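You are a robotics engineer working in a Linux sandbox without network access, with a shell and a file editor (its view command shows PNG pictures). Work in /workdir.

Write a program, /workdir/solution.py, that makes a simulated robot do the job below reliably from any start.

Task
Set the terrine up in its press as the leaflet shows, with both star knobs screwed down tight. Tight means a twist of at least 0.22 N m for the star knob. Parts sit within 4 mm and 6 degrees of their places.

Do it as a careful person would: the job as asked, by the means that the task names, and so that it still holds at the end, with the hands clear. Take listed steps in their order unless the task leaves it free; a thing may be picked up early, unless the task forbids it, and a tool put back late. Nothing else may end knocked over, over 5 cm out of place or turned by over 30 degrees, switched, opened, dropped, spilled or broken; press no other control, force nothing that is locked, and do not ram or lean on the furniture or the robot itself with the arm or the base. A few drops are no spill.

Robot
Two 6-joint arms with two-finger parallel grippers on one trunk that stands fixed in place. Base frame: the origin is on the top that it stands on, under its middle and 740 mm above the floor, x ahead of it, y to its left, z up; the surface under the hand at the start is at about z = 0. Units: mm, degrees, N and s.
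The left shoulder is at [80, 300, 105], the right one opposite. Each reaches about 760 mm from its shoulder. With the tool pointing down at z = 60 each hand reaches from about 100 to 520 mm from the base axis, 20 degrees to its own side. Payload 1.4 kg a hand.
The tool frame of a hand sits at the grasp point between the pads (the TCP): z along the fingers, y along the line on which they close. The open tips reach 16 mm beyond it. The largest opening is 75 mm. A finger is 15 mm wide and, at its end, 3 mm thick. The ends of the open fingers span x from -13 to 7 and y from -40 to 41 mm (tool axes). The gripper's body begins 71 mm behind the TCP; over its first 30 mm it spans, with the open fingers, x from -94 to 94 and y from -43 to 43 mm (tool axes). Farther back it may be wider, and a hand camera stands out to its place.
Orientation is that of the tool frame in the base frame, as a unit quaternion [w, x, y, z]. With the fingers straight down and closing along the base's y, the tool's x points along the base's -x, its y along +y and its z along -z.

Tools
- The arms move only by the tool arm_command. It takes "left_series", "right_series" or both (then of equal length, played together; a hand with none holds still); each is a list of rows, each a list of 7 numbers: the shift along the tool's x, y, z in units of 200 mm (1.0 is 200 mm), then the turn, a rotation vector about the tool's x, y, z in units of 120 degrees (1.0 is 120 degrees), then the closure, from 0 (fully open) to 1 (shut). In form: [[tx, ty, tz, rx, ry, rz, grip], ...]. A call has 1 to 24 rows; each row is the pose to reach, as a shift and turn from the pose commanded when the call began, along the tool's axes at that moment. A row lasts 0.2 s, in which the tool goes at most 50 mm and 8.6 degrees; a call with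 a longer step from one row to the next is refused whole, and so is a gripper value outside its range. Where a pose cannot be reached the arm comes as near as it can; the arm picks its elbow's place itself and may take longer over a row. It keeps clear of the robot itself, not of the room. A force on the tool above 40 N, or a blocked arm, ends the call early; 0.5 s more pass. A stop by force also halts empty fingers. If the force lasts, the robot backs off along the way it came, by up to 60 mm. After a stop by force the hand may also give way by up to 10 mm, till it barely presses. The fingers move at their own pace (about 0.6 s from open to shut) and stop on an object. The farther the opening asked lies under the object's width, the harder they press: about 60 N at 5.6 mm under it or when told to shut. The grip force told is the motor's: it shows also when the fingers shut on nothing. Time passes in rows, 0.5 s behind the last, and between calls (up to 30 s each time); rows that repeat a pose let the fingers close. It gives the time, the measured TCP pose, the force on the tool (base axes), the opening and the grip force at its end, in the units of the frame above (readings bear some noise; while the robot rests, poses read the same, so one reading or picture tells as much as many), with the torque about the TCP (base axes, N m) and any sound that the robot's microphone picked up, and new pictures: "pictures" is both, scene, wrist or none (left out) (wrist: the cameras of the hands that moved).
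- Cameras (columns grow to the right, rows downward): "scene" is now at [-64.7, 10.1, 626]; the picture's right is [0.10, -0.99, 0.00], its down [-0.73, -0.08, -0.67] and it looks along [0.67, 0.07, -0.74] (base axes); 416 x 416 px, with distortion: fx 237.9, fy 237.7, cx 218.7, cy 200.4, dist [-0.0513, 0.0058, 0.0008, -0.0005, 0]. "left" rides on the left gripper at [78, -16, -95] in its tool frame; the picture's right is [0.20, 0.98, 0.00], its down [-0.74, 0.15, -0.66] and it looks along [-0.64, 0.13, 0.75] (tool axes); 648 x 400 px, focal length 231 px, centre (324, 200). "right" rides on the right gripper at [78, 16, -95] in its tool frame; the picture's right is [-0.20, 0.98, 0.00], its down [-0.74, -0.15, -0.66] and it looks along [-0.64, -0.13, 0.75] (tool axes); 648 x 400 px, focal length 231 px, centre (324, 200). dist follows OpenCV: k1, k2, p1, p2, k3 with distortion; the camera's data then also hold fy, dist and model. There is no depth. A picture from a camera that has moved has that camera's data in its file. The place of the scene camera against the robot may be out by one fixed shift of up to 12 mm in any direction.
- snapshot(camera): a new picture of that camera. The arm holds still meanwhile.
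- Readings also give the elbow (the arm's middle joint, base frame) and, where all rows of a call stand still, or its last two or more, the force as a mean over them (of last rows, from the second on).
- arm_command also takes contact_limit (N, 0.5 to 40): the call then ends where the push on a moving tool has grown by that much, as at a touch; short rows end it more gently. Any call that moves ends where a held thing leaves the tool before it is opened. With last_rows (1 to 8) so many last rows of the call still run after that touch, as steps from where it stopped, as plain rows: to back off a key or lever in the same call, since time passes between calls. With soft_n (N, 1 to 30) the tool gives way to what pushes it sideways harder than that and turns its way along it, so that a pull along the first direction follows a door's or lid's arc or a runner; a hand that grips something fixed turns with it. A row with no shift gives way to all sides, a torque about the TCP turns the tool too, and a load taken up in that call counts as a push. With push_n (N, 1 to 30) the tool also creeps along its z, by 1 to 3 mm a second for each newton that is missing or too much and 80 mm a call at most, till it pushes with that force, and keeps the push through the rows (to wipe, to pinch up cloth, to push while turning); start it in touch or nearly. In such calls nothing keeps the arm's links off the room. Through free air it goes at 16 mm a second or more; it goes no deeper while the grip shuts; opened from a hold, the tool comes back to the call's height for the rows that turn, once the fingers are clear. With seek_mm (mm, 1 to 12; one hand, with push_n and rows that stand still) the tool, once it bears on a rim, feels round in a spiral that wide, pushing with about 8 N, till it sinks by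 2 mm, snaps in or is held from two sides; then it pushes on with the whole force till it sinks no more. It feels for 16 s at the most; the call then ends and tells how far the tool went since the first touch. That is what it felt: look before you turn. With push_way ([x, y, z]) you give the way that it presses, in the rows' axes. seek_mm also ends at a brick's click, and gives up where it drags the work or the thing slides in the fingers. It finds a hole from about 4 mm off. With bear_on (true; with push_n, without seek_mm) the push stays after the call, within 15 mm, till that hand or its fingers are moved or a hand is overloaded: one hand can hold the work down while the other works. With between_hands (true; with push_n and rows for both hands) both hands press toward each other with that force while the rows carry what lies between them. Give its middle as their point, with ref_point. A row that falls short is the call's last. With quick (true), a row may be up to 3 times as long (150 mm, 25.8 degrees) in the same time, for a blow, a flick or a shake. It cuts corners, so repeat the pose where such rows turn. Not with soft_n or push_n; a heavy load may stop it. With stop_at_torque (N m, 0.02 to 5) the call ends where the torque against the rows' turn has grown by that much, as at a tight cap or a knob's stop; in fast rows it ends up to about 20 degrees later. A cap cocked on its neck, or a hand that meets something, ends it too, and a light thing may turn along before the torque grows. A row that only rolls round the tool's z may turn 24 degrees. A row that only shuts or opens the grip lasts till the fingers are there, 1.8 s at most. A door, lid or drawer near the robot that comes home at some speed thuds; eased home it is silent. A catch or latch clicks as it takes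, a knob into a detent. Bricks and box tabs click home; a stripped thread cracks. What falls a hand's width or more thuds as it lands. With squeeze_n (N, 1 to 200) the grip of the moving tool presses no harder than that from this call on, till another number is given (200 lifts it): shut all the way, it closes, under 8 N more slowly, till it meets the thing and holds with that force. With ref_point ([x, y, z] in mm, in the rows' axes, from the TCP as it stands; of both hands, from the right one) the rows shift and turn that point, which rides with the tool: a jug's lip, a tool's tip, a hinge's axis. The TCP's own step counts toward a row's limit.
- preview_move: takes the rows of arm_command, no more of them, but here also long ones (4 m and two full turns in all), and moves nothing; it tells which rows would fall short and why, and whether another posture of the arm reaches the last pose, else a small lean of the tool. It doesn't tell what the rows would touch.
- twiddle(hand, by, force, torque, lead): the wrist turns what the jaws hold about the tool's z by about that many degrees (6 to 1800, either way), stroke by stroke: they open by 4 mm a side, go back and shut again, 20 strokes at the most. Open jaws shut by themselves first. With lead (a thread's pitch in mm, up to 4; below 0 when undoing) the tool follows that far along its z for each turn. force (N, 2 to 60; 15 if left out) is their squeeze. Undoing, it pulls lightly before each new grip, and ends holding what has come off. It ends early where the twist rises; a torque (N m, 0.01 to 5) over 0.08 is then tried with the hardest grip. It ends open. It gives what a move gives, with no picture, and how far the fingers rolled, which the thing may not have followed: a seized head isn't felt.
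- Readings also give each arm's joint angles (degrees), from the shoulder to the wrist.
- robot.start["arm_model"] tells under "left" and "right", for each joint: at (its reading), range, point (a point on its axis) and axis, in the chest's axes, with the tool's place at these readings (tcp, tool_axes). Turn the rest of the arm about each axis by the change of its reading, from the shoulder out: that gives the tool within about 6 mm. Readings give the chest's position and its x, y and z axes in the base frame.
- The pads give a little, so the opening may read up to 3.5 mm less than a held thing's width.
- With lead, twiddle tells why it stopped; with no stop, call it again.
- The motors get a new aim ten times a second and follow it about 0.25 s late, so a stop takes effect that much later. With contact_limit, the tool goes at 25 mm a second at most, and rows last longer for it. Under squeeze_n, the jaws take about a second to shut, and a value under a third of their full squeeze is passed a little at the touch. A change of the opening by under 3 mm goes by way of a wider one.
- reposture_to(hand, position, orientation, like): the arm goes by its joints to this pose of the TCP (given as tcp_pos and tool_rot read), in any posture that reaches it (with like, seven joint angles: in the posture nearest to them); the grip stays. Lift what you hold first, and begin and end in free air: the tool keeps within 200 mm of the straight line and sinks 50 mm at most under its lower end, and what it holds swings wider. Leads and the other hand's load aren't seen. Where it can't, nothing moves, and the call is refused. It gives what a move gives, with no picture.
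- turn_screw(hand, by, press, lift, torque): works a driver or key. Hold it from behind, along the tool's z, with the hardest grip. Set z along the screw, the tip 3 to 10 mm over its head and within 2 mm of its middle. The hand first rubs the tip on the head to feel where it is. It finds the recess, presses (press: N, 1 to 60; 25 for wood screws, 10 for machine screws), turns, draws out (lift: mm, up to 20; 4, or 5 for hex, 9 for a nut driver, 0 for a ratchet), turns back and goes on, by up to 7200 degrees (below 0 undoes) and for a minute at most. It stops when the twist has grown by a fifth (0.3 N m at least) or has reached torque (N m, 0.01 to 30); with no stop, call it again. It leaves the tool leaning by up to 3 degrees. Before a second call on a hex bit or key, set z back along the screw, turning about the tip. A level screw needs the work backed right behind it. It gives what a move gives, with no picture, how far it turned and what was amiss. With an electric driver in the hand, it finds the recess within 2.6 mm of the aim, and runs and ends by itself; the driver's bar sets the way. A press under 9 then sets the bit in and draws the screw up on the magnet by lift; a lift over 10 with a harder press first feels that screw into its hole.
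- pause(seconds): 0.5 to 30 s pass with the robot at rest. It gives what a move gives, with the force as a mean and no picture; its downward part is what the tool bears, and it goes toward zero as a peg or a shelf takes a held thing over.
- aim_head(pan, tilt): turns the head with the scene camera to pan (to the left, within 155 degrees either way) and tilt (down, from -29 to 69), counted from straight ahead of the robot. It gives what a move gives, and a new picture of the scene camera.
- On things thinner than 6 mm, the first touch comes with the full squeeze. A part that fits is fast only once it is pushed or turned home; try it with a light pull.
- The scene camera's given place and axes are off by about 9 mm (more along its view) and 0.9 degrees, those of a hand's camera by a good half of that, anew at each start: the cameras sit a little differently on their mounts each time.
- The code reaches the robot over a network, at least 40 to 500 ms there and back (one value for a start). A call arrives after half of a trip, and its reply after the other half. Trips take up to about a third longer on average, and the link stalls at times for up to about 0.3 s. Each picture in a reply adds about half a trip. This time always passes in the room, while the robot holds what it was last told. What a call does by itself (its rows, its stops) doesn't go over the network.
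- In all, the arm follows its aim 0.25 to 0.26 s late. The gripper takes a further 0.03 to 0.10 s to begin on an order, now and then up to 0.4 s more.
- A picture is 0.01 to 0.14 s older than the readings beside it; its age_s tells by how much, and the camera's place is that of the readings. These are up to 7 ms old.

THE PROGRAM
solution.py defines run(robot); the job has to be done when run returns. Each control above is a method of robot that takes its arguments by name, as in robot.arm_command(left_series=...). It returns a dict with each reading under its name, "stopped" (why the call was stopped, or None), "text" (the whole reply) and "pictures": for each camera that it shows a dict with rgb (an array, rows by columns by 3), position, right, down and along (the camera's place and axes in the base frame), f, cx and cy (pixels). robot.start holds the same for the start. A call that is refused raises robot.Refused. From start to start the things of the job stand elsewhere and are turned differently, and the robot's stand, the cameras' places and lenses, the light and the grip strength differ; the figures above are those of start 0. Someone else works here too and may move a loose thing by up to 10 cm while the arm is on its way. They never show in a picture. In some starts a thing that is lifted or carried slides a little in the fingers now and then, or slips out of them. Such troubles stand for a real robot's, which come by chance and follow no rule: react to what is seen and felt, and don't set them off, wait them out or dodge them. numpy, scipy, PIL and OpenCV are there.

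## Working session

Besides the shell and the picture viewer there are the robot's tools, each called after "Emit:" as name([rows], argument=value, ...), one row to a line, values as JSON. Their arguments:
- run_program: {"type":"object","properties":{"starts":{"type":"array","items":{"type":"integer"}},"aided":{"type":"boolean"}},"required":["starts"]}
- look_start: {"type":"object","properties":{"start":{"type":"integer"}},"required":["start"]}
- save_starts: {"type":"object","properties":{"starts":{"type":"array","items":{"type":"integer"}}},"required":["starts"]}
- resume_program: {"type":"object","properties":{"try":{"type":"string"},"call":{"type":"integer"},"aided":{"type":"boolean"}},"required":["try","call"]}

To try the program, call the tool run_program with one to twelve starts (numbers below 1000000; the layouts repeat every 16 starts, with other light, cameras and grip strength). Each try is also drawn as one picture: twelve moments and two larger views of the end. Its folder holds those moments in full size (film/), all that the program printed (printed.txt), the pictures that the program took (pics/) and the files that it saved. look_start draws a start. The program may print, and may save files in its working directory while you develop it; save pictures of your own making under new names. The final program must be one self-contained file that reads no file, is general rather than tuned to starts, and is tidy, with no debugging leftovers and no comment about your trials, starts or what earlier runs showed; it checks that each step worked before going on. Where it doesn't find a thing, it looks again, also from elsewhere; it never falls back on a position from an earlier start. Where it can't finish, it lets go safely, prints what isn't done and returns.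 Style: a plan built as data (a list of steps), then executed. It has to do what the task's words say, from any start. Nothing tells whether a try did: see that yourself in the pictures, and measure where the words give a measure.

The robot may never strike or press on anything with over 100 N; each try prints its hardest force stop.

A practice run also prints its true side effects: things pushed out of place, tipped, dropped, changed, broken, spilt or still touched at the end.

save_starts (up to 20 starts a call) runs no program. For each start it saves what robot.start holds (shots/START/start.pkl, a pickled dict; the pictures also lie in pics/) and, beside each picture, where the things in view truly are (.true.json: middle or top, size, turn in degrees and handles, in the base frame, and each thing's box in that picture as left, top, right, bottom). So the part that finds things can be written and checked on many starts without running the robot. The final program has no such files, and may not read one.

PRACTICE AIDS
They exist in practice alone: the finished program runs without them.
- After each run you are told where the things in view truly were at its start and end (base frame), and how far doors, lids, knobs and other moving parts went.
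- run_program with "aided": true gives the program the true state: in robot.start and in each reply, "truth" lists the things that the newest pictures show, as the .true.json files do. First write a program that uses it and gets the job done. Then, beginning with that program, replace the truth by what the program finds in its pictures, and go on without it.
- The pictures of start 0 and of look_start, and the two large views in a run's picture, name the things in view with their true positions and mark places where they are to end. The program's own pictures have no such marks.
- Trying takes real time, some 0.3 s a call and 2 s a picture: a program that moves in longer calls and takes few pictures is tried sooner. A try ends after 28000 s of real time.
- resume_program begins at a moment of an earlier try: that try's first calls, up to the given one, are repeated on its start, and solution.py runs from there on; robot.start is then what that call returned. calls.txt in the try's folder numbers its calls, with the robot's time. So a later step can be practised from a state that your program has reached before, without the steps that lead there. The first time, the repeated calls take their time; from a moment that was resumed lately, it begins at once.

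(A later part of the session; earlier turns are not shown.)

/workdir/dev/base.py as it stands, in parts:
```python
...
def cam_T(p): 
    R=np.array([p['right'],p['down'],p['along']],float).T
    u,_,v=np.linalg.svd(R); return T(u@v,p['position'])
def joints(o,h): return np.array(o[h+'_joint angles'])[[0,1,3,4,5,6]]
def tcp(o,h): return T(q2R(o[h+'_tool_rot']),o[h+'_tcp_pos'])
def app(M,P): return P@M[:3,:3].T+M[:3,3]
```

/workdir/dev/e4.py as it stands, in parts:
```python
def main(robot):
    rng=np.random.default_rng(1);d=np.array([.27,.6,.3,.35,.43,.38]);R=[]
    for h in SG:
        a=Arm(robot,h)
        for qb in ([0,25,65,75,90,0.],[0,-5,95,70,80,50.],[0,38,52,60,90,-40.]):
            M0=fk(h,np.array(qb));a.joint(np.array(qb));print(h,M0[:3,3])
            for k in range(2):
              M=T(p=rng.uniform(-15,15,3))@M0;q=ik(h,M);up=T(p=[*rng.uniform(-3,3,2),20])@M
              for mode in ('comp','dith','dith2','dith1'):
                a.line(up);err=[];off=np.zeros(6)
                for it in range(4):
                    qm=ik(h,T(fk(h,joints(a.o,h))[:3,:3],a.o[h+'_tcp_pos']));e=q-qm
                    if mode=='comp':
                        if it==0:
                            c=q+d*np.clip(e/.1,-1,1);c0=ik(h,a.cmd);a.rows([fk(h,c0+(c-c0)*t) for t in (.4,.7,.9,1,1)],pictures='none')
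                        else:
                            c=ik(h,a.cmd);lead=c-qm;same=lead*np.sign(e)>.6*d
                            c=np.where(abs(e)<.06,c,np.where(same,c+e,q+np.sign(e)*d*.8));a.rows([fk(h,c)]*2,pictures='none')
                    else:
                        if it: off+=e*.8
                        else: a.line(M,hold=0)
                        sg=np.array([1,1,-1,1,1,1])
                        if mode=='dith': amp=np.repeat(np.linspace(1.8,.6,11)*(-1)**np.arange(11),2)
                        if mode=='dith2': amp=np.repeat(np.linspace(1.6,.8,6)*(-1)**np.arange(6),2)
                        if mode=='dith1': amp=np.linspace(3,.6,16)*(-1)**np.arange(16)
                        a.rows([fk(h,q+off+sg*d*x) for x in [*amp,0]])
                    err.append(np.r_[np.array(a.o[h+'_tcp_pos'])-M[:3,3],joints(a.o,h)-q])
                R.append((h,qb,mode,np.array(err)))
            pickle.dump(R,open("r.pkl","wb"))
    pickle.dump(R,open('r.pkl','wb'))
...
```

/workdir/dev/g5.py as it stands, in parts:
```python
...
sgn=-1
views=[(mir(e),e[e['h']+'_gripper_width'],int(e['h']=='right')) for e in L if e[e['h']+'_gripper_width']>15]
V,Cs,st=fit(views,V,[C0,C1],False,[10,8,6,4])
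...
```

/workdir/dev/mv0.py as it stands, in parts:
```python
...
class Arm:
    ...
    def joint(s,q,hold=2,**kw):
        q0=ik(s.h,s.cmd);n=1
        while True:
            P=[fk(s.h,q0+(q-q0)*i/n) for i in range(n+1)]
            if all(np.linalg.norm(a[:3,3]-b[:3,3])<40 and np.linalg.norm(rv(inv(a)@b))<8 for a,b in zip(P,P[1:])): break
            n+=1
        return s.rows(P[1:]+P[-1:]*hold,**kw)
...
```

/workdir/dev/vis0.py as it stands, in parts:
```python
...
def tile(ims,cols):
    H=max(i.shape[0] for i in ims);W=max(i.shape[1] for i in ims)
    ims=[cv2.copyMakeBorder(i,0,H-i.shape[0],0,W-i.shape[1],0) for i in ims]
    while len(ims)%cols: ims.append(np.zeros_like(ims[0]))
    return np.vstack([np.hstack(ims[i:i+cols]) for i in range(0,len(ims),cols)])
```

View /workdir/v/a.png

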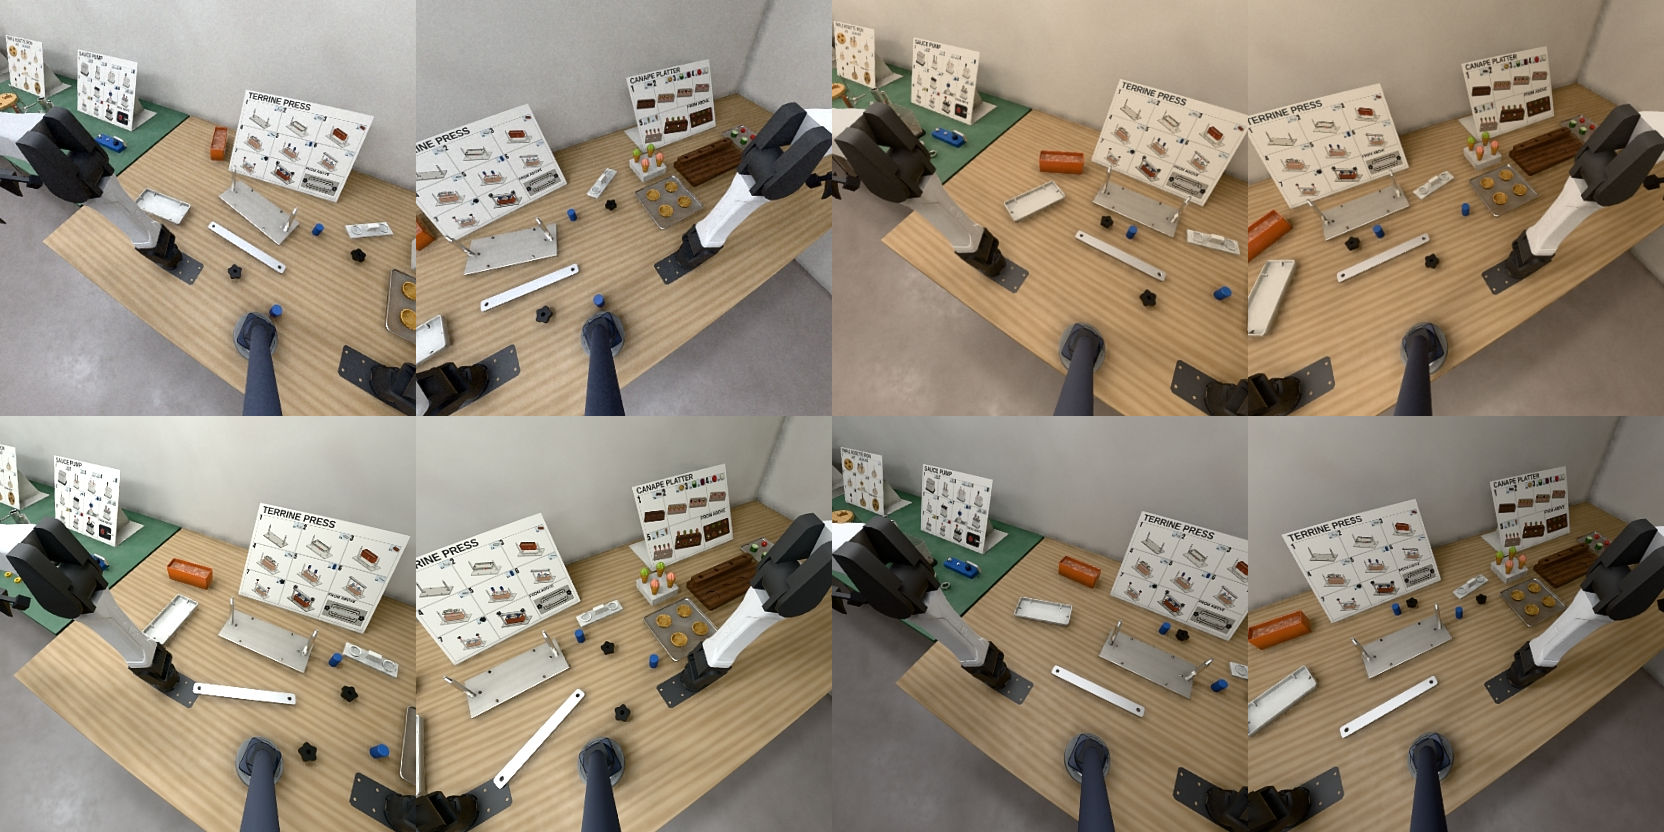

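```bash
mkdir -p /workdir/src; cd /workdir/src
cat > a_geometry.py <<'EOF'
"""Sets a terrine up in its press: tray, mould, plate, two blocks, bar and two star knobs.

The head camera finds the parts.  The hand cameras measure them against models of their edges, and a
Kalman filter turns these measurements into the places of the parts and the errors of the arms.
Lengths are in mm, angles in degrees, and poses are 4 x 4 matrices in the base frame.
"""
from collections import namedtuple

import cv2
import numpy as np
from scipy import ndimage
from scipy.spatial.transform import Rotation


class Trouble(Exception):
    """An action did not work out; the step may try again."""


# ---------------------------------------------------------------- geometry

X, Y, Z = 0, 1, 2
norm = np.linalg.norm


def frame(rotation, place):
    pose = np.zeros(np.broadcast_shapes(np.shape(rotation)[:-2], np.shape(place)[:-1]) + (4, 4))
    pose[..., :3, :3], pose[..., :3, 3], pose[..., 3, 3] = rotation, place, 1
    return pose


def shift(x=0, y=0, z=0):
    return frame(np.eye(3), np.stack(np.broadcast_arrays(x, y, z), -1))


def turn(axis, angle):
    pose = np.tile(np.eye(4), np.shape(angle) + (1, 1))
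    i, j = (axis + 1) % 3, (axis + 2) % 3
    pose[..., i, i] = pose[..., j, j] = np.cos(np.radians(angle))
    pose[..., j, i] = np.sin(np.radians(angle))
    pose[..., i, j] = -pose[..., j, i]
    return pose


def inv(pose):
    back = np.swapaxes(pose[..., :3, :3], -1, -2)
    return frame(back, -(back @ pose[..., :3, 3:])[..., 0])


def twist(six):
    """The pose that a shift and a rotation vector describe."""
    six = np.asarray(six, float)
    return frame(Rotation.from_rotvec(six[..., 3:], degrees=True).as_matrix(), six[..., :3])


def untwist(pose):
    return np.concatenate([pose[..., :3, 3], Rotation.from_matrix(pose[..., :3, :3]).as_rotvec(degrees=True)], -1)


def put(pose, points):
    return points @ np.swapaxes(pose[..., :3, :3], -1, -2) + pose[..., None, :3, 3]


def yaw_of(pose):
    return np.degrees(np.arctan2(pose[1, 0], pose[0, 0]))


def tilt_of(pose):
    """How far the z axis of a pose leans from upright."""
    return np.degrees(np.arccos(np.clip(pose[..., 2, 2], -1, 1)))


def upright(pose, height):
    return shift(*pose[:2, 3], height) @ turn(Z, yaw_of(pose))


# ---------------------------------------------------------------- the arms' build

SIDES = {"left": 1, "right": -1}
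LOWEST = np.array([-148, -88, 22, -88, 2, -118.0])
HIGHEST = np.array([148, 118, 175, 88, 178, 118.0])
UPPER_ARM, FOREARM, FOREARM_BEND = 264.0, np.hypot(245, 60), np.degrees(np.arctan2(60, 245))
DOWN = turn(Y, 180)
WRIST_TO_TOOL = DOWN @ shift(44, 0, 166.3)
PARKED = np.array([-138, 15, 72, 85, 90, 0.0])
READY = np.array([0, -5, 72, 85, 90, 0.0])
DEADBAND = np.array([0.27, 0.6, 0.3, 0.35, 0.43, 0.38])
STIFFNESS = np.array([1.4, 1.4, 1.4, 0.7, 0.17, 0.17])  # N m per degree


def shoulder(side):
    return shift(60, 300 * side, 105)


def lens(side):
    """The hand camera's place in the tool frame, by design."""
    axes = [[0.2029 * side, -0.7386, -0.643], [0.9792, 0.1523 * side, 0.1336 * side], [0, -0.6567, 0.7541]]
    return frame(Rotation.from_matrix(axes).as_matrix(), [77.9, -16.1 * side, -95])


def links(side, q):
    """The frames of forearm, wrist and tool at the joint angles q."""
    upper = shoulder(side) @ turn(Z, -side * q[..., 0]) @ shift(20) @ turn(Y, q[..., 1])
    forearm = upper @ shift(z=UPPER_ARM) @ turn(Y, q[..., 2] - 90)
    wrist = forearm @ shift(245, 0, 60) @ turn(Y, q[..., 3] - 90) @ shift(z=-74)
    return forearm, wrist, wrist @ turn(X, side * (q[..., 4] - 90)) @ turn(Z, side * q[..., 5]) @ WRIST_TO_TOOL


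def forward(side, q):
    return links(side, q)[2]


def backward(side, tool):
    """The joint angles for a tool pose; out of reach, they break the joints' limits."""
    wrist = inv(shoulder(side)) @ tool @ inv(WRIST_TO_TOOL)
    swing = np.degrees(np.arctan2(wrist[..., 1, 3], wrist[..., 0, 3]))
    wrist = turn(Z, -swing) @ wrist
    pitch = np.arctan2(wrist[..., 0, 2], wrist[..., 2, 2])
    lean = np.degrees(np.arcsin(np.clip(-wrist[..., 1, 2], -1, 1)))
    roll = np.degrees(np.arctan2(wrist[..., 1, 0], wrist[..., 1, 1]))
    out, up = wrist[..., 0, 3] - 20 + 74 * np.sin(pitch), wrist[..., 2, 3] + 74 * np.cos(pitch)
    span = np.hypot(out, up)
    rise = np.arccos(np.clip((UPPER_ARM ** 2 + span ** 2 - FOREARM ** 2) / (2 * UPPER_ARM * span), -1, 1))
    bend = np.arccos(np.clip((span ** 2 - UPPER_ARM ** 2 - FOREARM ** 2) / (2 * UPPER_ARM * FOREARM), -1, 1))
    lift, elbow = np.degrees(np.arctan2(out, up) - rise), np.degrees(bend) + FOREARM_BEND
    return np.stack([-side * swing, lift, elbow, np.degrees(pitch) + 180 - lift - elbow,
                     90 + side * lean, side * roll], -1)


def leeway(side, q):
    """Degrees left to the nearest limit; a wrist close to the arm's own axis counts as one."""
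    out = 20 + UPPER_ARM * np.sin(np.radians(q[..., 1])) - 74 * np.sin(np.radians(q[..., 1:4].sum(-1) - 180))
    out = out + FOREARM * np.sin(np.radians(q[..., 1] + q[..., 2] - FOREARM_BEND))
    return np.minimum(np.minimum(q - LOWEST, HIGHEST - q).min(-1), (out - 70) / 5)


# Outlines of the left hand's shut fingers as its camera sees them; the right hand is their mirror image.
FINGER_OUTLINES = (
    (-1, [(-61.44, -3.62, -49.2), (-16.78, -0.47, 0.65), (-2.16, -0.04, 13.51), (6.47, -0.35, 15.39),
          (6.66, -2.75, 15.73), (7.05, -7.51, -12.07), (6.92, -25.25, -54.24), (6.75, -25.31, -62.06),
          (-41.59, -24.98, -62.1)]),
    (1, [(5.3, 24.22, -68.56), (6.12, 23.55, -49.12), (6.78, 7.37, -11.61), (6.94, 2.64, 15.53),
         (5.63, 0.37, 16.02), (-6.98, -0.14, 12.63), (-50.03, 2.18, -36.74), (7.97, -35.47, -64.38),
         (-13.44, -35.88, -65.01)]))
FINGER_TIP = np.array([[7, 0, 16], [-2, 0, 15], [-8, 0, 11.5], [-17, 0, 0.5]])
FINGER_BALLS = np.array([
    (5, 1.5, 14, 2), (-1, 1.5, 13, 2), (-7, 2, 9, 2), (4, 2.5, 5, 3), (-5, 2.5, 1, 3), (-14, 2.5, -1, 3),
    (2, 4, -10, 5), (-11, 4, -11, 5), (-23, 4, -13, 5), (0, 7, -26, 8), (-17, 7, -27, 8), (-34, 6, -28, 7),
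    (-3, 12, -46, 13), (-26, 12, -47, 13), (-50, 10, -49, 11), (-70, 10, -57, 11), (-86, 10, -64, 10)])
HAND_BALLS = np.array([(x, y, -83, 17) for x in (-82, -57, -32, -8) for y in (-31, 0, 31)]
                      + [(-44, 0, z, 33) for z in (-112, -140, -170)]
                      + [(90, -18, -111, 24), (58, -12, -116, 16), (30, -6, -121, 16), (2, 0, -126, 16)])
WRIST_BALLS = np.array([(0, 0, 0, 40), (0, 0, 74, 42), (68, 0, 0, 40), (40, 0, 50, 35)])
FOREARM_BALLS = np.array([(x, 0, 60, 38) for x in (50, 100, 150, 200)] + [(0, 0, 0, 50)])
EOF
cat > b_parts.py <<'EOF'


# ---------------------------------------------------------------- models of the parts

LIGHT, DARK, BLUE, ORANGE, METAL = range(5)  # what an edge has on its inner side
ALWAYS, FAR, NEAR = 0, -1, 1  # the side of a part on which an edge shows


def outline(a, b, r, x=0.0, step=2.5):
    """Points round a rounded rectangle of half sizes a, b, counter-clockwise and evenly spaced."""
    angles = np.radians(np.linspace(0, 90, 12) + np.arange(0, 360, 90)[:, None])
    centres = np.array([(1, 1), (-1, 1), (-1, -1), (1, -1)]) * (a - r, b - r) + (x, 0)
    loop = (centres[:, None] + r * np.stack([np.cos(angles), np.sin(angles)], -1)).reshape(-1, 2)
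    loop = np.vstack([loop, loop[:1]])
    way = np.r_[0, np.cumsum(norm(np.diff(loop, axis=0), axis=1))]
    marks = np.linspace(0, way[-1], max(16, int(way[-1] / step)), endpoint=False)
    return np.stack([np.interp(marks, way, loop[:, 0]), np.interp(marks, way, loop[:, 1])], -1)


def circle(r, x=0.0):
    return outline(r, r, r, x, 2.0)


def prism(a, b, r, low, high, x=0.0, y=0.0):
    """An upright prism on a rounded rectangle."""
    return x, y, a, b, r, low, high


def walls(a, b, thick, high):
    return ([prism(a, thick / 2, 1, 0, high, y=s * (b - thick / 2)) for s in (-1, 1)]
            + [prism(thick / 2, b, 1, 0, high, x=s * (a - thick / 2)) for s in (-1, 1)])


class Shape:
    """The solid prisms of a part and the edges that a camera sees of it.

    loops: (points, height, contrast, side), where reversed points bound a hole.
    rods: (x, y, radius, low, high, contrast), upright cylinders that show their two flanks.
    """

    def __init__(self, prisms, loops, rods=()):
        self.prisms, self.rods, self.top = np.array(prisms, float), rods, loops[0][:2]
        self.height = self.prisms[:, 6].max()
        self.half = (abs(self.prisms[:, :2]) + self.prisms[:, 2:4]).max(0)
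        self.points = np.vstack([np.c_[xy, np.full(len(xy), z)] for xy, z, _, _ in loops])
        self.runs = np.vstack([np.c_[np.roll(xy, -1, 0) - np.roll(xy, 1, 0), np.zeros(len(xy))] / 2
                               for xy, *_ in loops])
        self.contrasts, self.sides = (np.concatenate([np.full(len(loop[0]), loop[k]) for loop in loops])
                                      for k in (2, 3))
        self.corners = np.array([(x + i * a * k, y + j * b * k, z) for x, y, a, b, r, *heights in prisms
                                 for k in [1 - 0.3 * r / max(a, b)]
                                 for i in (-1, 1) for j in (-1, 1) for z in heights])

    def edges(self, eye):
        """Points on the edges seen from the eye, the stretch that each stands for, and their contrasts."""
        facing = np.sign((np.cross(self.runs, (0, 0, 1)) * (eye - self.points)).sum(1))
        shown = (self.sides == ALWAYS) | (self.sides == facing)
        found = [(self.points[shown], self.runs[shown], self.contrasts[shown])]
        for x, y, r, low, high, contrast in self.rods:
            count = int((high - low) / 2.5)
            heights = low + (high - low) * (np.arange(count) + 0.5) / count
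            away = eye[:2] - (x, y)
            for s in (-1, 1):
                angle = np.arctan2(away[1], away[0]) + s * np.arccos(min(r / norm(away), 1))
                found.append((np.c_[np.tile((x + r * np.cos(angle), y + r * np.sin(angle)), (count, 1)), heights],
                              np.tile((0, 0, s * (high - low) / count), (count, 1)), np.full(count, contrast)))
        return [np.concatenate(column) for column in zip(*found)]

    def hides(self, eye, points, grow=None):
        """Which points lie behind the part; without grow, its own edges don't count as hidden."""
        x, y, a, b, r, low, high = self.prisms.T
        root = np.sqrt(0.5)
        axes = np.array([(1, 0, 0), (0, 1, 0), (root, root, 0), (root, -root, 0), (0, 0, 1)])
        slant = (a + b - 2 * r) * root + r
        half = np.c_[a, b, slant, slant, (high - low) / 2] + (-0.7 - 0.09 * r[:, None] if grow is None else grow)
        middle = (np.c_[x, y, (low + high) / 2] - eye) @ axes.T
        pace = 1 / ((points - eye) @ axes.T + 1e-9)[:, None]
        enter, leave = middle * pace - half * abs(pace), middle * pace + half * abs(pace)
        return (np.maximum(enter.max(-1), 0) < np.minimum(leave.min(-1), 1)).any(1)

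    def distance(self, points):
        x, y, a, b, r, low, high = self.prisms.T
        u, v = abs(points[..., :1] - x) - (a - r), abs(points[..., 1:2] - y) - (b - r)
        flat = np.hypot(np.maximum(u, 0), np.maximum(v, 0)) + np.minimum(np.maximum(u, v), 0) - r
        tall = abs(points[..., 2:] - (low + high) / 2) - (high - low) / 2
        return (np.hypot(np.maximum(flat, 0), np.maximum(tall, 0)) + np.minimum(np.maximum(flat, tall), 0)).min(-1)

    def balls(self):
        """Balls that fill the underside of the part, for when it is carried."""
        r = min(7, self.height / 2)
        spots = [np.linspace(r - half, half - r, 1 + int(np.ceil((half - r) / 10))) for half in self.half]
        return np.array([(x, y, r, r) for x in spots[0] for y in spots[1]])


STUD_X, STUD_TOP, RING_X = 118.5, 133.5, 46.5
ENDS = (-1, 1)
PINS = [(i * 65.5, j * 48) for i in ENDS for j in ENDS] + [(i * 101, 0) for i in ENDS]
STAR = np.array([(19.5 + 2.5 * np.cos(5 * a)) * np.array([np.cos(a), np.sin(a)])
                 for a in np.radians(np.arange(0, 360, 6))])

SHAPES = {
    "press": Shape(
        [prism(135, 58, 1, 0, 10)] + [prism(7, 7, 7, 10, 110, s * STUD_X) for s in ENDS]
        + [prism(4, 4, 4, 110, STUD_TOP, s * STUD_X) for s in ENDS],
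        [(outline(135, 57.85, 1), 10, METAL, ALWAYS)]
        + [(circle(r, s * STUD_X), z, METAL, FAR) for s in ENDS for r, z in ((6.9, 110), (3.8, STUD_TOP))],
        [(s * STUD_X, 0, r, low, high, METAL) for s in ENDS
         for r, low, high in ((6.9, 10, 110), (3.8, 110, STUD_TOP))]),
    "tray": Shape(
        [prism(95, 42.5, 8, 0, 3)] + walls(92, 42.5, 2.5, 20)[:2] + walls(95, 39.5, 2.5, 20)[2:],
        [(outline(95, 42.5, 8), 20, LIGHT, ALWAYS), (outline(92.5, 40, 5.5)[::-1], 20, LIGHT, ALWAYS)]),
    "mould": Shape(
        [prism(80, 28, 3, 0, 47)] + walls(79, 28, 3, 60)[:2] + walls(80, 27, 3, 60)[2:],
        [(outline(80, 28, 3), 60, ORANGE, FAR), (outline(77, 25, 1)[::-1], 60, ORANGE, FAR),
         (outline(80, 28, 3), 0, ORANGE, NEAR)],
        [(i * 77, j * 25, 3, 0, 60, ORANGE) for i in ENDS for j in ENDS]),
    "plate": Shape(
        [prism(75.5, 23.5, 2, 0, 8), prism(18, 7, 1.5, 8, 36)] + [prism(17, 17, 17, 8, 13, s * RING_X) for s in ENDS],
        [(outline(75.5, 23.5, 2), 8, LIGHT, ALWAYS), (outline(18, 7, 1.5), 36, LIGHT, ALWAYS)]
        + [(ring, 13, LIGHT, ALWAYS) for s in ENDS for ring in (circle(17, s * RING_X), circle(14, s * RING_X)[::-1])]),
    "block": Shape(
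        [prism(12.5, 12.5, 12.5, 0, 40)],
        [(circle(12.3), 40, BLUE, FAR), (circle(12.3), 0, BLUE, NEAR)], [(0, 0, 12.5, 0, 40, BLUE)]),
    "bar": Shape(
        [prism(133, 14, 4, 0, 12)],
        [(outline(133, 14, 4), 12, METAL, ALWAYS)] + [(circle(5, s * STUD_X)[::-1], 12, METAL, ALWAYS) for s in ENDS]),
    "knob": Shape(
        [prism(18, 18, 18, 10, 24), prism(9.5, 9.5, 9.5, 0, 10)],
        [(STAR, 24, DARK, FAR), (STAR, 10, DARK, NEAR), (circle(4.3)[::-1], 24, LIGHT, ALWAYS)]),
}


class Fingers:
    """The silhouette of a hand's fingers, to be fitted like a Shape."""

    def __init__(self, side, width):
        points, runs = [], []
        for finger, corners in FINGER_OUTLINES:
            corners = (np.array(corners) + (0, finger * width / 2, 0)) * (1, side, 1)
            for start, end in zip(corners, corners[1:]):
                shares = np.linspace(0.15, 0.85, 2 + int(norm(end - start) / 3))[:, None]
                points.append(start + (end - start) * shares)
                runs.append(np.tile(side * (start - end) / len(shares), (len(shares), 1)))
        self.points, self.runs = np.vstack(points), np.vstack(runs)

    def edges(self, eye):
        return self.points, self.runs, np.full(len(self.points), DARK)

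    def hides(self, eye, points):
        return np.zeros(len(points), bool)
EOF
cat > c_vision.py <<'EOF'


# ---------------------------------------------------------------- pictures

RANDOM = np.random.default_rng(0)
# How each contrast mixes red, green and blue, in pictures scaled so that the table's wood is (1, 1, 1).
MIXES = np.array([(0, 0, 0.7), (-1.0, 0, 0), (-0.5, 0, 0.5), (1.6, -1.6, 0), (0.33, 0.33, 0.33)], np.float32)
FAINT = 0.035  # the slope per pixel at which an edge counts half
Fit = namedtuple("Fit", "offset information support length")


def wood_colour(rgb):
    """The commonest warm colour of a picture."""
    image = cv2.GaussianBlur(rgb.astype(np.float32), (0, 0), 1) + 4
    red, yellow = np.log(image[..., 0] / image[..., 1]), np.log(image[..., 1] / image[..., 2])
    warm = (red + yellow > 0.33) & (red + yellow < 1.2) & (image[..., 0] > 70) & (red > 0) & (yellow > 0)
    counts, marks, _ = np.histogram2d(red[warm], yellow[warm], 60, [[0, 0.9], [0, 0.9]])
    i, j = np.unravel_index(cv2.GaussianBlur(counts, (0, 0), 1.5).argmax(), counts.shape)
    return np.median(image[warm & (abs(red - marks[i]) < 0.07) & (abs(yellow - marks[j]) < 0.12)], 0)


def pick(image, pixels):
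    pixels = pixels.astype(np.float32)
    return cv2.remap(image, pixels[..., 0], pixels[..., 1], cv2.INTER_LINEAR, borderMode=cv2.BORDER_REPLICATE)


class Picture:
    """One camera picture, with its colours taken against the table's wood."""

    def __init__(self, data, wood):
        self.data, self.size = data, np.array(data["rgb"].shape[1::-1])
        axes = np.array([data["right"], data["down"], data["along"]], float).T
        self.pose = frame(Rotation.from_matrix(axes).as_matrix(), data["position"])
        self.image = cv2.GaussianBlur((data["rgb"] / wood).astype(np.float32), (0, 0), 0.6)
        self.covered = np.zeros(self.image.shape[:2], np.uint8)
        self.fields = {}

    def project(self, points):
        """Pixels of points given in the camera's frame."""
        data, depth = self.data, np.maximum(points[..., 2], 5)
        x, y = np.clip(points[..., 0] / depth, -2, 2), np.clip(points[..., 1] / depth, -2, 2)
        if data.get("dist") is not None:
            k1, k2, p1, p2, k3 = data["dist"][:5]
            r = x * x + y * y
            swell = 1 + r * (k1 + r * (k2 + r * k3))
            x, y = (x * swell + 2 * p1 * x * y + p2 * (r + 2 * x * x),
                    y * swell + 2 * p2 * x * y + p1 * (r + 2 * y * y))
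        return np.stack([data["f"] * x + data["cx"], data.get("fy", data["f"]) * y + data["cy"]], -1) - 0.5

    def index(self, pixels):
        pixels = np.clip(pixels + 0.5, 0, self.size - 1).astype(int)
        return pixels[..., 1], pixels[..., 0]

    def shows(self, pixels):
        return ((pixels > 2) & (pixels < self.size - 3)).all(-1) & (self.covered[self.index(pixels)] == 0)

    def cover(self, points, margin):
        """Takes the hull of some points out of the picture."""
        hull = cv2.convexHull(self.project(points).round().astype(np.int32))
        cv2.fillConvexPoly(self.covered, hull, 1)
        cv2.polylines(self.covered, [hull], True, 1, 2 * margin)

    def field(self, contrast, blur):
        """Blurred directions of one contrast's edges, as complex numbers; for metal the angle is doubled."""
        if (contrast, blur) not in self.fields:
            level = cv2.GaussianBlur(self.image.mean(2), (0, 0), 2) + 0.2
            slopes = []
            for mix in MIXES[[METAL, BLUE] if contrast == METAL else [contrast]]:
                mixed = self.image @ mix
                slopes.append((cv2.Sobel(mixed, -1, 1, 0) + 1j * cv2.Sobel(mixed, -1, 0, 1)) / (-8 * level))
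            power = sum(abs(slope) ** 2 for slope in slopes)
            field = sum(slope ** 2 for slope in slopes) if contrast == METAL else slopes[0] * np.sqrt(power)
            field = field / (power + (1.5 * FAINT) ** 2) * (self.covered == 0)
            self.fields[contrast, blur] = (cv2.GaussianBlur(field.real, (0, 0), blur)
                                           + 1j * cv2.GaussianBlur(field.imag, (0, 0), blur))
        return self.fields[contrast, blur]

    def edges_near(self, pixels, outward, contrasts, reach):
        """For each model point: how far out the likeliest edge lies, and how clear it is."""
        steps = np.arange(-reach - 1, reach + 1.1, 0.5)
        line = pixels[:, None] + outward[:, None] * steps[:, None]
        along = (outward[:, ::-1] * (1, -1))[:, None]
        colours = sum(pick(self.image, line + k * along) for k in (-1, 0, 1)) / 3
        drop = (colours[:, :-2] - colours[:, 2:]) / (colours[:, 1:-1].mean(2, keepdims=True) + 0.2)
        slope = np.where((contrasts == METAL)[:, None], np.hypot(drop @ MIXES[METAL], drop @ MIXES[BLUE]),
                         np.maximum((drop * MIXES[contrasts][:, None]).sum(2), 0))
        before, here, after = slope[:, :-2], slope[:, 1:-1], slope[:, 2:]
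        places = steps[2:-2] + np.clip((before - after) / np.minimum(before - 2 * here + after, -1e-9) / 4, -0.3, 0.3)
        clear = (here >= before) * (here > after) * here ** 2 / (here ** 2 + FAINT ** 2)
        clear = clear * np.minimum(here / 0.15, 1) ** 0.3 * np.exp(-(places / (0.4 * reach)) ** 2 / 2)
        best = np.arange(len(pixels)), clear.argmax(1)
        return places[best], clear[best]


class Sighting:
    """Fits a shape to one picture.  seen is its expected pose before the camera and spread the covariance
    of that pose in its own axes; others lists the (shape, pose before the camera) that may hide it."""

    def __init__(self, picture, shape, seen, spread, others=()):
        self.picture, self.shape, self.seen, self.spread, self.others = picture, shape, seen, spread, others

    def visible(self, offset):
        """The edge points in view: their places, pixels, outward normals, lengths in pixels and contrasts."""
        pose = self.seen @ twist(offset)
        eye = inv(pose)[:3, 3]
        points, runs, contrasts = self.shape.edges(eye)
        before = put(pose, points)
        pixels = self.picture.project(before)
        keep = (before[:, 2] > 30) & self.picture.shows(pixels)
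        keep[keep] = ~self.shape.hides(eye, points[keep])
        for shape, other in self.others:
            keep[keep] = ~shape.hides(inv(other)[:3, 3], put(inv(other), before[keep]), 0.8)
        points, pixels = points[keep], pixels[keep]
        along = self.picture.project(put(pose, points + runs[keep] / 10)) - pixels
        lengths = norm(along, axis=1) + 1e-9
        return points, pixels, along[:, ::-1] * (-1, 1) / lengths[:, None], lengths * 10, contrasts[keep]

    def guesses(self):
        """Offsets to start from: where the pose is uncertain, the best of many random ones."""
        points, pixels, outward, lengths, contrasts = self.visible(np.zeros(6))
        if len(points) < 8:
            return [], 0
        few = slice(None, None, 1 + len(points) // 120)
        points, pixels, normals, contrasts = points[few], pixels[few], outward[few] @ (1, 1j), contrasts[few]
        root = np.linalg.cholesky(self.spread)

        def project(offsets):
            return self.picture.project(put(self.seen @ twist(offsets), points))

        stray = np.sqrt(((project(root.T) - pixels) ** 2).sum(0).mean())
        best, scale = np.zeros((1, 6)), 1.3
        while stray * scale > 1.2:
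            blur = float(np.clip(round(stray * scale / 4), 1, 5))
            count = int(np.clip(400 * stray * scale, 1000, 6000))
            draws = best[RANDOM.integers(len(best), size=count)] + RANDOM.normal(size=(count, 6)) * scale
            rows, columns = self.picture.index(project(draws @ root.T))
            score = np.zeros(count)
            for contrast in set(contrasts):
                some = contrasts == contrast
                wanted = np.conj(normals[some] ** (2 if contrast == METAL else 1))
                found = self.picture.field(contrast, blur)[rows[:, some], columns[:, some]]
                score += np.maximum((found * wanted).real, 0) @ lengths[few][some]
            score *= np.exp(-0.006 * (draws ** 2).sum(1))
            best, scale = draws[np.argsort(-score)[:25]], scale / 3.5
        starts = []
        for offset in np.r_[best @ root.T]:
            if len(starts) < 3 and all(abs(project(offset) - project(start)).max() > 2 for start in starts):
                starts.append(offset)
        return starts + [np.zeros(6)] * bool(1 < stray < 6), stray

    def refine(self, offset):
        prior = np.linalg.inv(self.spread)
        for reach in (5, 4, 3, 2.5, 2, 2):
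            points, pixels, outward, lengths, contrasts = self.visible(offset)
            if len(points) < 8:
                return None
            misses, clear = self.picture.edges_near(pixels, outward, contrasts, reach)
            nudged = self.picture.project(put(self.seen @ twist(offset + np.eye(6) * 0.01), points))
            slopes = ((nudged - pixels) * outward).sum(2) / 0.01
            weighted = slopes * (clear * lengths / 2.5)
            information = weighted @ slopes.T
            offset = offset + np.linalg.solve(information + prior, weighted @ misses - prior @ offset)
        return Fit(offset, information, clear @ lengths / lengths.sum(), lengths.sum())

    def fit(self):
        fits = [fit for fit in map(self.refine, self.guesses()[0]) if fit]
        prior = np.linalg.inv(self.spread)
        return max(fits, key=lambda fit: fit.support - 0.004 * fit.offset @ prior @ fit.offset, default=None)
EOF
```

```text
(no output)
```

```bash
cd /workdir/src
sed -i 's/side \* (start - end) \/ len(shares)/side * (end - start) \/ len(shares)/' b_parts.py
cat > d_arm.py <<'EOF'


# ---------------------------------------------------------------- the robot

WIDEST = 75.0
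# An arm's errors: the joints' zero points, their passing wobble, the camera's mount and the arm's foot.
ZEROS, WOBBLE, MOUNT, FOOT = slice(0, 6), slice(6, 12), slice(12, 18), slice(18, 24)
WOBBLE_SIZE = np.array([0.15, 0.13, 0.16, 0.22, 0.16, 0.16])
ARM_ERROR_SIZE = np.r_[1, 1, 1.2, 2.4, 2.2, 2.2, WOBBLE_SIZE, 4, 4, 4, 0.4, 0.4, 0.4, 3, 3, 2, 0.3, 0.3, 0.01]
HEAD_ERROR_SIZE = np.array([6, 6, 9, 0.7, 0.7, 0.7])


class Head:
    """The scene camera."""

    def __init__(self, robot, belief):
        self.robot, self.errors = robot, np.zeros(6)
        self.slot = belief.enlist(self, HEAD_ERROR_SIZE)
        self.wood = wood_colour(robot.start["pictures"]["scene"]["rgb"])

    def correct(self, change):
        self.errors += change

    def camera(self, picture, change=0):
        return picture.pose @ twist(self.errors + change)

    def snap(self, pan, tilt):
        return Picture(self.robot.aim_head(pan=pan, tilt=tilt)["pictures"]["scene"], self.wood)


class Arm:
    """One arm: where it truly is, and moves that make up for its joints' friction and sag."""

    def __init__(self, robot, belief, name):
        self.robot, self.belief, self.name, self.side = robot, belief, name, SIDES[name]
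        self.errors = np.r_[np.zeros(21), 0.4 * self.side, -0.6, 0]
        self.slot = belief.enlist(self, ARM_ERROR_SIZE)
        self.wood = wood_colour(robot.start["pictures"][name]["rgb"])
        self.load, self.opening, self.q = None, WIDEST, None
        self.read(robot.start)
        self.aim = self.q

    def correct(self, change):
        self.errors += change

    def foot(self, errors):
        return shoulder(self.side) @ twist(errors[..., FOOT]) @ inv(shoulder(self.side))

    def links(self, q, change=0):
        errors = self.errors + change
        foot = self.foot(errors)
        return [foot @ link for link in links(self.side, q + errors[..., ZEROS] + errors[..., WOBBLE])]

    def tool(self, q=None, change=0):
        """The true pose of the tool when the joints read q."""
        return self.links(self.q if q is None else q, change)[2]

    def solve(self, tool):
        """What the joints read when the tool truly has this pose."""
        return backward(self.side, inv(self.foot(self.errors)) @ tool) - self.errors[ZEROS] - self.errors[WOBBLE]

    def lens(self, change=0):
        return lens(self.side) @ twist((self.errors + change)[..., MOUNT])

    def camera(self, picture, change=0):
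        return self.tool(backward(self.side, picture.pose @ inv(lens(self.side))), change) @ self.lens(change)

    def balls(self, q, opening, load=None):
        """Balls round the arm, hand and load.  Those that are placed finely count as 4 mm smaller."""
        forearm, wrist, tool = self.links(q)
        fingers = [(FINGER_BALLS + (0, opening / 2, 0, -4)) * (1, s, 1, 1) for s in ENDS]
        groups = [(tool, np.vstack(fingers + [HAND_BALLS * (1, self.side, 1, 1)])),
                  (wrist, WRIST_BALLS), (forearm, FOREARM_BALLS)]
        if load:
            groups.append((tool @ load.pose, load.shape.balls() - (0, 0, 0, 4)))
        return (np.concatenate([put(pose, balls[:, :3]) for pose, balls in groups], -2),
                np.concatenate([balls[:, 3] for _, balls in groups]))

    def sag(self, q):
        """How far the load's weight bends each joint."""
        if not self.load:
            return np.zeros(6)
        middle = self.load.pose @ shift(z=self.load.shape.height / 2)
        heights = (forward(self.side, q + np.vstack([np.eye(6), np.zeros(6)]) * 0.01) @ middle)[:, 2, 3]
        return self.load.part.weight * (heights[:6] - heights[6]) / np.radians(10) / STIFFNESS

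    def read(self, reply):
        joints = np.array(reply[self.name + "_joint angles"])[[0, 1, 3, 4, 5, 6]]
        told = Rotation.from_quat(np.roll(reply[self.name + "_tool_rot"], -1))
        rotation = Rotation.concatenate([told, Rotation.from_matrix(forward(self.side, joints)[:3, :3])]).mean()
        q = backward(self.side, frame(rotation.as_matrix(), reply[self.name + "_tcp_pos"]))
        if self.q is not None:
            way = abs(q - self.q).max()
            keep = np.exp(-way / 25 - min(way, 0.5) / 4)
            self.errors[WOBBLE] *= keep
            self.belief.fade(self.slot[WOBBLE], keep, WOBBLE_SIZE)
        self.q, self.width, self.reply = q, reply[self.name + "_gripper_width"], reply

    def command(self, aims, **options):
        """Plays the joint angles as rows."""
        for first in range(0, len(aims), 24):
            some = np.array(aims[first:first + 24])
            rows = untwist(inv(forward(self.side, self.aim)) @ forward(self.side, some)) / np.repeat([200, 120], 3)
            rows = np.c_[rows, np.full(len(rows), 1 - self.opening / WIDEST)].tolist()
            try:
                reply = self.robot.arm_command(**{self.name + "_series": rows}, **options)
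            except self.robot.Refused as refusal:
                raise Trouble(f"the {self.name} arm refused a move: {refusal}") from None
            self.read(reply)
            self.aim = some[-1]
            if reply["stopped"] or "out of reach" in reply["text"]:
                self.aim = self.q + self.sag(self.q)
                raise Trouble(f"the {self.name} arm stopped: {reply['stopped'] or 'out of reach'}")

    def follow(self, path, pace, steady=False, **options):
        """Goes through joint angles, at most pace mm a row, with each joint's aim ahead by its deadband.

        With steady, what the joints lag beyond their deadband now is made up for as well.
        """
        gap = self.aim - self.q - self.sag(self.q)
        lead = np.clip(gap, -DEADBAND, DEADBAND)
        bias, q, aims = (gap - lead) * steady, self.q, [self.aim]
        for goal, most in zip(path, np.broadcast_to(pace, len(path))):
            lead = np.clip(lead + 5 * (goal - q), -DEADBAND, DEADBAND)
            aim = np.clip(goal + lead + bias + self.sag(goal), LOWEST - (1, 1, 5, 1, 1, 1), HIGHEST + 1)
            way = untwist(inv(forward(self.side, aims[-1])) @ forward(self.side, aim))
            count = int(max(norm(way[:3]) / most, norm(way[3:]) / min(7.5, 2 + most / 4), abs(aim - aims[-1]).max() / 12))
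            aims += list(np.linspace(aims[-1], aim, count + 2)[1:])
            q = goal
        self.command(aims[1:] + aims[-1:], **options)

    def line(self, goal, pace):
        """Joint angles along the straight line to a true pose."""
        start = self.tool()
        way = untwist(inv(start) @ goal)
        count = 1 + int(max(norm(way[:3]) / pace, norm(way[3:]) / 5))
        path = self.solve(start @ twist(np.outer(np.arange(1, count + 1) / count, way)))
        if leeway(self.side, path).min() < -3:
            raise Trouble(f"the {self.name} arm cannot reach that far")
        return path

    def glide(self, goal, pace=10, steady=False):
        self.follow(self.line(goal, pace), pace * 2, steady)

    def settle(self, goal, within=0.8, tries=4):
        """Goes to a true pose in free air and closes in on it."""
        for attempt in range(tries):
            miss = self.tool()[:3, 3] - goal[:3, 3]
            if norm(miss * (1, 1, 0.35)) < within and norm(untwist(inv(goal) @ self.tool())[3:]) < 0.7 * within:
                return
            self.glide(goal, steady=attempt > 0)

    def grip(self, opening, **options):
        self.opening = opening
        self.command([self.aim] * 2, **options)

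    def relax(self):
        """Stops pushing on whatever the hand touches."""
        self.aim, start = self.aim, self.aim
        self.command(list(np.linspace(start, self.q, 4)[1:]))

    def snap(self):
        picture = Picture(self.robot.snapshot(camera=self.name)["pictures"][self.name], self.wood)
        back = inv(self.lens())
        for finger in ENDS:
            tip = np.array([(7, 0, 16), (7, 3, 16), (-2, 0, 15), (-8, 0, 12), (-18, 0, 0), (7, 7.5, -12), (-30, 7, -14)])
            root = np.array([(7, 0, -12), (7, 7.5, -12), (-30, 0, -14), (7, 0, -70), (7, 26, -54), (7, 26, -70),
                             (-62, 0, -50), (-94, 0, -62), (-94, 26, -70)])
            for corners in (tip, root):
                picture.cover(put(back, (corners + (0, self.width / 2, 0)) * (1, finger, 1)), 3)
        picture.cover(put(back, np.array([(x, y, z) for x in (-94, 8) for y in (-48, 48) for z in (-64, -95)])), 3)
        return picture
EOF
cat > e_belief.py <<'EOF'


# ---------------------------------------------------------------- what the robot believes

ON_TABLE = np.array([1, 1, 0.1, 0.05, 0.05, 1])


class Thing:
    """A part.  Its pose is in the base frame, or in the tool frame while a hand holds it."""

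    def __init__(self, belief, kind, shape=None):
        self.kind, self.shape, self.part = kind, shape or SHAPES[kind], PARTS.get(kind)
        self.pose, self.hand, self.seated = None, None, False
        self.slot = belief.enlist(self, np.ones(6))

    def correct(self, change):
        if self.pose is not None:
            self.pose = self.pose @ twist(change)

    def place(self):
        return self.hand.tool() @ self.pose if self.hand else self.pose


class Belief:
    """A Kalman filter over the errors of the cameras and arms and the poses of the things."""

    def __init__(self):
        self.members, self.covariance = [], np.zeros((0, 0))

    def enlist(self, member, sizes):
        first = len(self.covariance)
        self.members.append(member)
        self.covariance = np.pad(self.covariance, (0, len(sizes)))
        self.covariance[first:, first:] = np.diag(sizes ** 2)
        return np.arange(first, len(self.covariance))

    def fade(self, slot, keep, sizes):
        self.covariance[slot] *= keep
        self.covariance[:, slot] *= keep
        self.covariance[slot, slot] += (1 - keep ** 2) * np.square(sizes)

    def doubt(self, thing, sizes):
        """Allows that a thing has moved: along its own axes, or along the tool's if it is held."""
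        axes = untwist(inv(thing.pose) @ twist(np.eye(6) * 0.01) @ thing.pose).T * 100 if thing.hand else np.eye(6)
        self.covariance[np.ix_(thing.slot, thing.slot)] += (axes * np.square(sizes)) @ axes.T

    def assume(self, thing, pose, sizes, hand=None):
        thing.pose, thing.hand = pose, hand
        self.fade(thing.slot, 0, 0.01)
        self.doubt(thing, sizes)

    def observe(self, eye, picture, thing, others=(), least=0.42):
        """Measures a thing in a picture and, if enough of its edges are there, learns from that."""
        slots, count = np.r_[eye.slot, thing.slot], len(eye.slot)

        def seen(change):
            camera = eye.lens(change[..., :count]) if thing.hand else eye.camera(picture, change[..., :count])
            return inv(camera) @ thing.pose @ twist(change[..., count:])

        expected = seen(np.zeros(len(slots)))
        slopes = untwist(inv(expected) @ seen(np.eye(len(slots)) * 0.01)).T * 100
        cross = self.covariance[:, slots] @ slopes.T
        spread = slopes @ cross[slots] + np.eye(6) * 1e-4
        others = [(other.shape, expected @ inv(thing.place()) @ other.place()) for other in others]
        fit = Sighting(picture, thing.shape, expected, spread, others).fit()
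        if not fit or fit.length < 25 or fit.support < least:
            return None
        gain, change = cross @ np.linalg.inv(spread), np.zeros(len(cross))
        for _ in range(3):
            change += gain @ (fit.offset - untwist(inv(expected) @ seen(change[slots])))
        drop = cross @ fit.information @ np.linalg.solve(np.eye(6) + spread @ fit.information, cross.T)
        self.covariance -= (drop + drop.T) / 2
        for member in self.members:
            member.correct(change[member.slot])
        return fit
EOF
cat > f_room.py <<'EOF'


# ---------------------------------------------------------------- keeping clear

FREE = 45.0  # a clearance that is as good as any
CELL, GRID_ORIGIN, GRID_SIZE = 10.0, np.array([-100, -900, 0.0]), (95, 181, 42)
POLE = Shape([prism(48, 48, 48, 0, 25), prism(30, 30, 30, 0, 560)], [(circle(1), 0, DARK, FAR)])
ARM_FOOT = Shape([prism(38, 100, 10, 0, 6), prism(50, 50, 50, 0, 150)], [(circle(1), 0, DARK, FAR)])
ARM_POST = Shape([prism(75, 75, 75, 0, 460)], [(circle(1), 0, DARK, FAR)])


class Room:
    """The obstacles, and ways between them."""

    def __init__(self, things):
        self.things, self.clutter = things, np.full(GRID_SIZE, FREE)

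    def clearance(self, arm, points, radii, skip=()):
        """The least gap between a set of balls and the room, for each set."""
        flat = points.reshape(-1, 3)
        cells = np.clip(((flat - GRID_ORIGIN) / CELL).round().astype(int), 0, np.array(GRID_SIZE) - 1)
        gaps = np.minimum(flat[:, 2], self.clutter[tuple(cells.T)])
        solids = [(thing.shape, thing.pose) for thing in self.things
                  if thing.pose is not None and not thing.hand and thing not in skip]
        solids += [(POLE, np.eye(4)), (ARM_FOOT, shift(60, 300 * arm.side)), (ARM_POST, shift(50, -310 * arm.side))]
        for shape, pose in solids:
            local = put(inv(pose), flat)
            near = (abs(local - (0, 0, shape.height / 2)) < np.r_[shape.half, shape.height / 2] + 80).all(1)
            gaps[near] = np.minimum(gaps[near], shape.distance(local[near]))
        return np.minimum((gaps.reshape(points.shape[:-1]) - radii).min(-1), FREE)

    def gaps(self, arm, q, opening, load=None, skip=()):
        return self.clearance(arm, *arm.balls(q, opening, load), skip)

    def rate(self, arm, tools, opening, skip=()):
        """The cost of each row of tool poses: infinite out of reach or in collision, high close to either."""
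        q = arm.solve(tools)
        room = leeway(arm.side, q).min(-1)
        cost, able = np.full(room.shape, np.inf), room > 2.5
        if able.any():
            gap = self.gaps(arm, q[able], opening, skip=skip).min(-1)
            cost[able] = np.where(gap > 3, 60 / np.maximum(gap, 3) + 40 / room[able], np.inf)
        return cost

    def leg_costs(self, arm, starts, goals, floor):
        """The cost of going straight, by the joints, from each start to its goal."""
        starts, goals = np.broadcast_arrays(starts, goals)
        sweep = (abs(goals - starts) * (8, 8, 6, 4, 3, 2.5)).max(-1)
        q = np.linspace(starts, goals, 3 + int(sweep.max() / 18))
        points, radii = arm.balls(q, max(arm.width, arm.opening), arm.load)
        gaps = self.clearance(arm, points, radii)
        pain = 1 + 25 * (1 - gaps / FREE) ** 3
        if arm.load:
            pain += (tilt_of(arm.tool(q) @ arm.load.pose) / arm.load.part.lean) ** 2
        steps = norm(np.diff(points, axis=0), axis=-1).max(-1)
        cost = ((pain[1:] + pain[:-1]) / 2 * steps).sum(0)
        return np.where((gaps.min(0) < floor) | (leeway(arm.side, q[1:-1]).min(0) < -2), np.inf, cost)

    def way_points(self, arm, q, spread, floor):
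        """Postures above or inward of q that can be reached straight from it, with the cost of that."""
        count = 30
        raised = shift(*(RANDOM.normal(size=(2, count)) * 25 * spread), RANDOM.uniform(15, 130, count)) @ arm.tool(q)
        bends = RANDOM.uniform((-8, -35, -20, -22, -8, -15), (8, 3, 20, 8, 8, 15), (count, 6)) * spread
        bends[:, 3] -= bends[:, 1] + bends[:, 2]
        posts = np.vstack([arm.solve(raised), q + bends, np.r_[q[0], READY[1:5], q[5]]])
        posts = np.vstack([q, posts[leeway(arm.side, posts) > 1]])
        costs = self.leg_costs(arm, q, posts, floor)
        merit = costs + 25 * (FREE - self.gaps(arm, posts, max(arm.width, arm.opening), arm.load))
        merit -= 2 * np.minimum(arm.tool(posts)[:, 2, 3], 230) * RANDOM.uniform(0, 3, len(posts))
        best = np.r_[0, 1 + np.argsort(merit[1:])[:6]]
        return posts[best], costs[best]

    def travel(self, arm, goal):
        """Takes the arm to the joint angles of the goal, slowly where it is close to something."""
        opening, corners = max(arm.width, arm.opening), None
        floor = min(6, self.gaps(arm, np.array([arm.q, goal]), opening, arm.load).min() - 1.5)
        for spread in (1, 1, 1.5, 1.5, 2, 2, 2.5, 2.5):
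            (outs, out_costs), (ins, in_costs) = (self.way_points(arm, q, spread, floor) for q in (arm.q, goal))
            costs = out_costs[:, None] + self.leg_costs(arm, outs[:, None], ins, floor) + in_costs
            if np.isfinite(costs.min()):
                i, j = np.unravel_index(costs.argmin(), costs.shape)
                corners = [arm.q, outs[i], ins[j], goal]
                break
        if corners is None:
            raise Trouble(f"no free way for the {arm.name} arm")
        fine = np.vstack([np.linspace(a, b, 2 + int(abs(b - a).max() * 3)) for a, b in zip(corners, corners[1:])])
        points, radii = arm.balls(fine, opening, arm.load)
        gaps = ndimage.minimum_filter1d(self.clearance(arm, points, radii), 15)
        pace = np.clip(gaps * 0.9, 8, 30 if arm.load else 40)
        rows = np.r_[0, np.cumsum(norm(np.diff(points, axis=0), axis=-1).max(-1) / pace[1:])]
        marks = np.searchsorted(rows, np.linspace(0, rows[-1], 2 + int(rows[-1]))[1:-1])
        arm.follow(np.vstack([fine[marks], goal]), 44)
EOF
```

```text
(no output)
```

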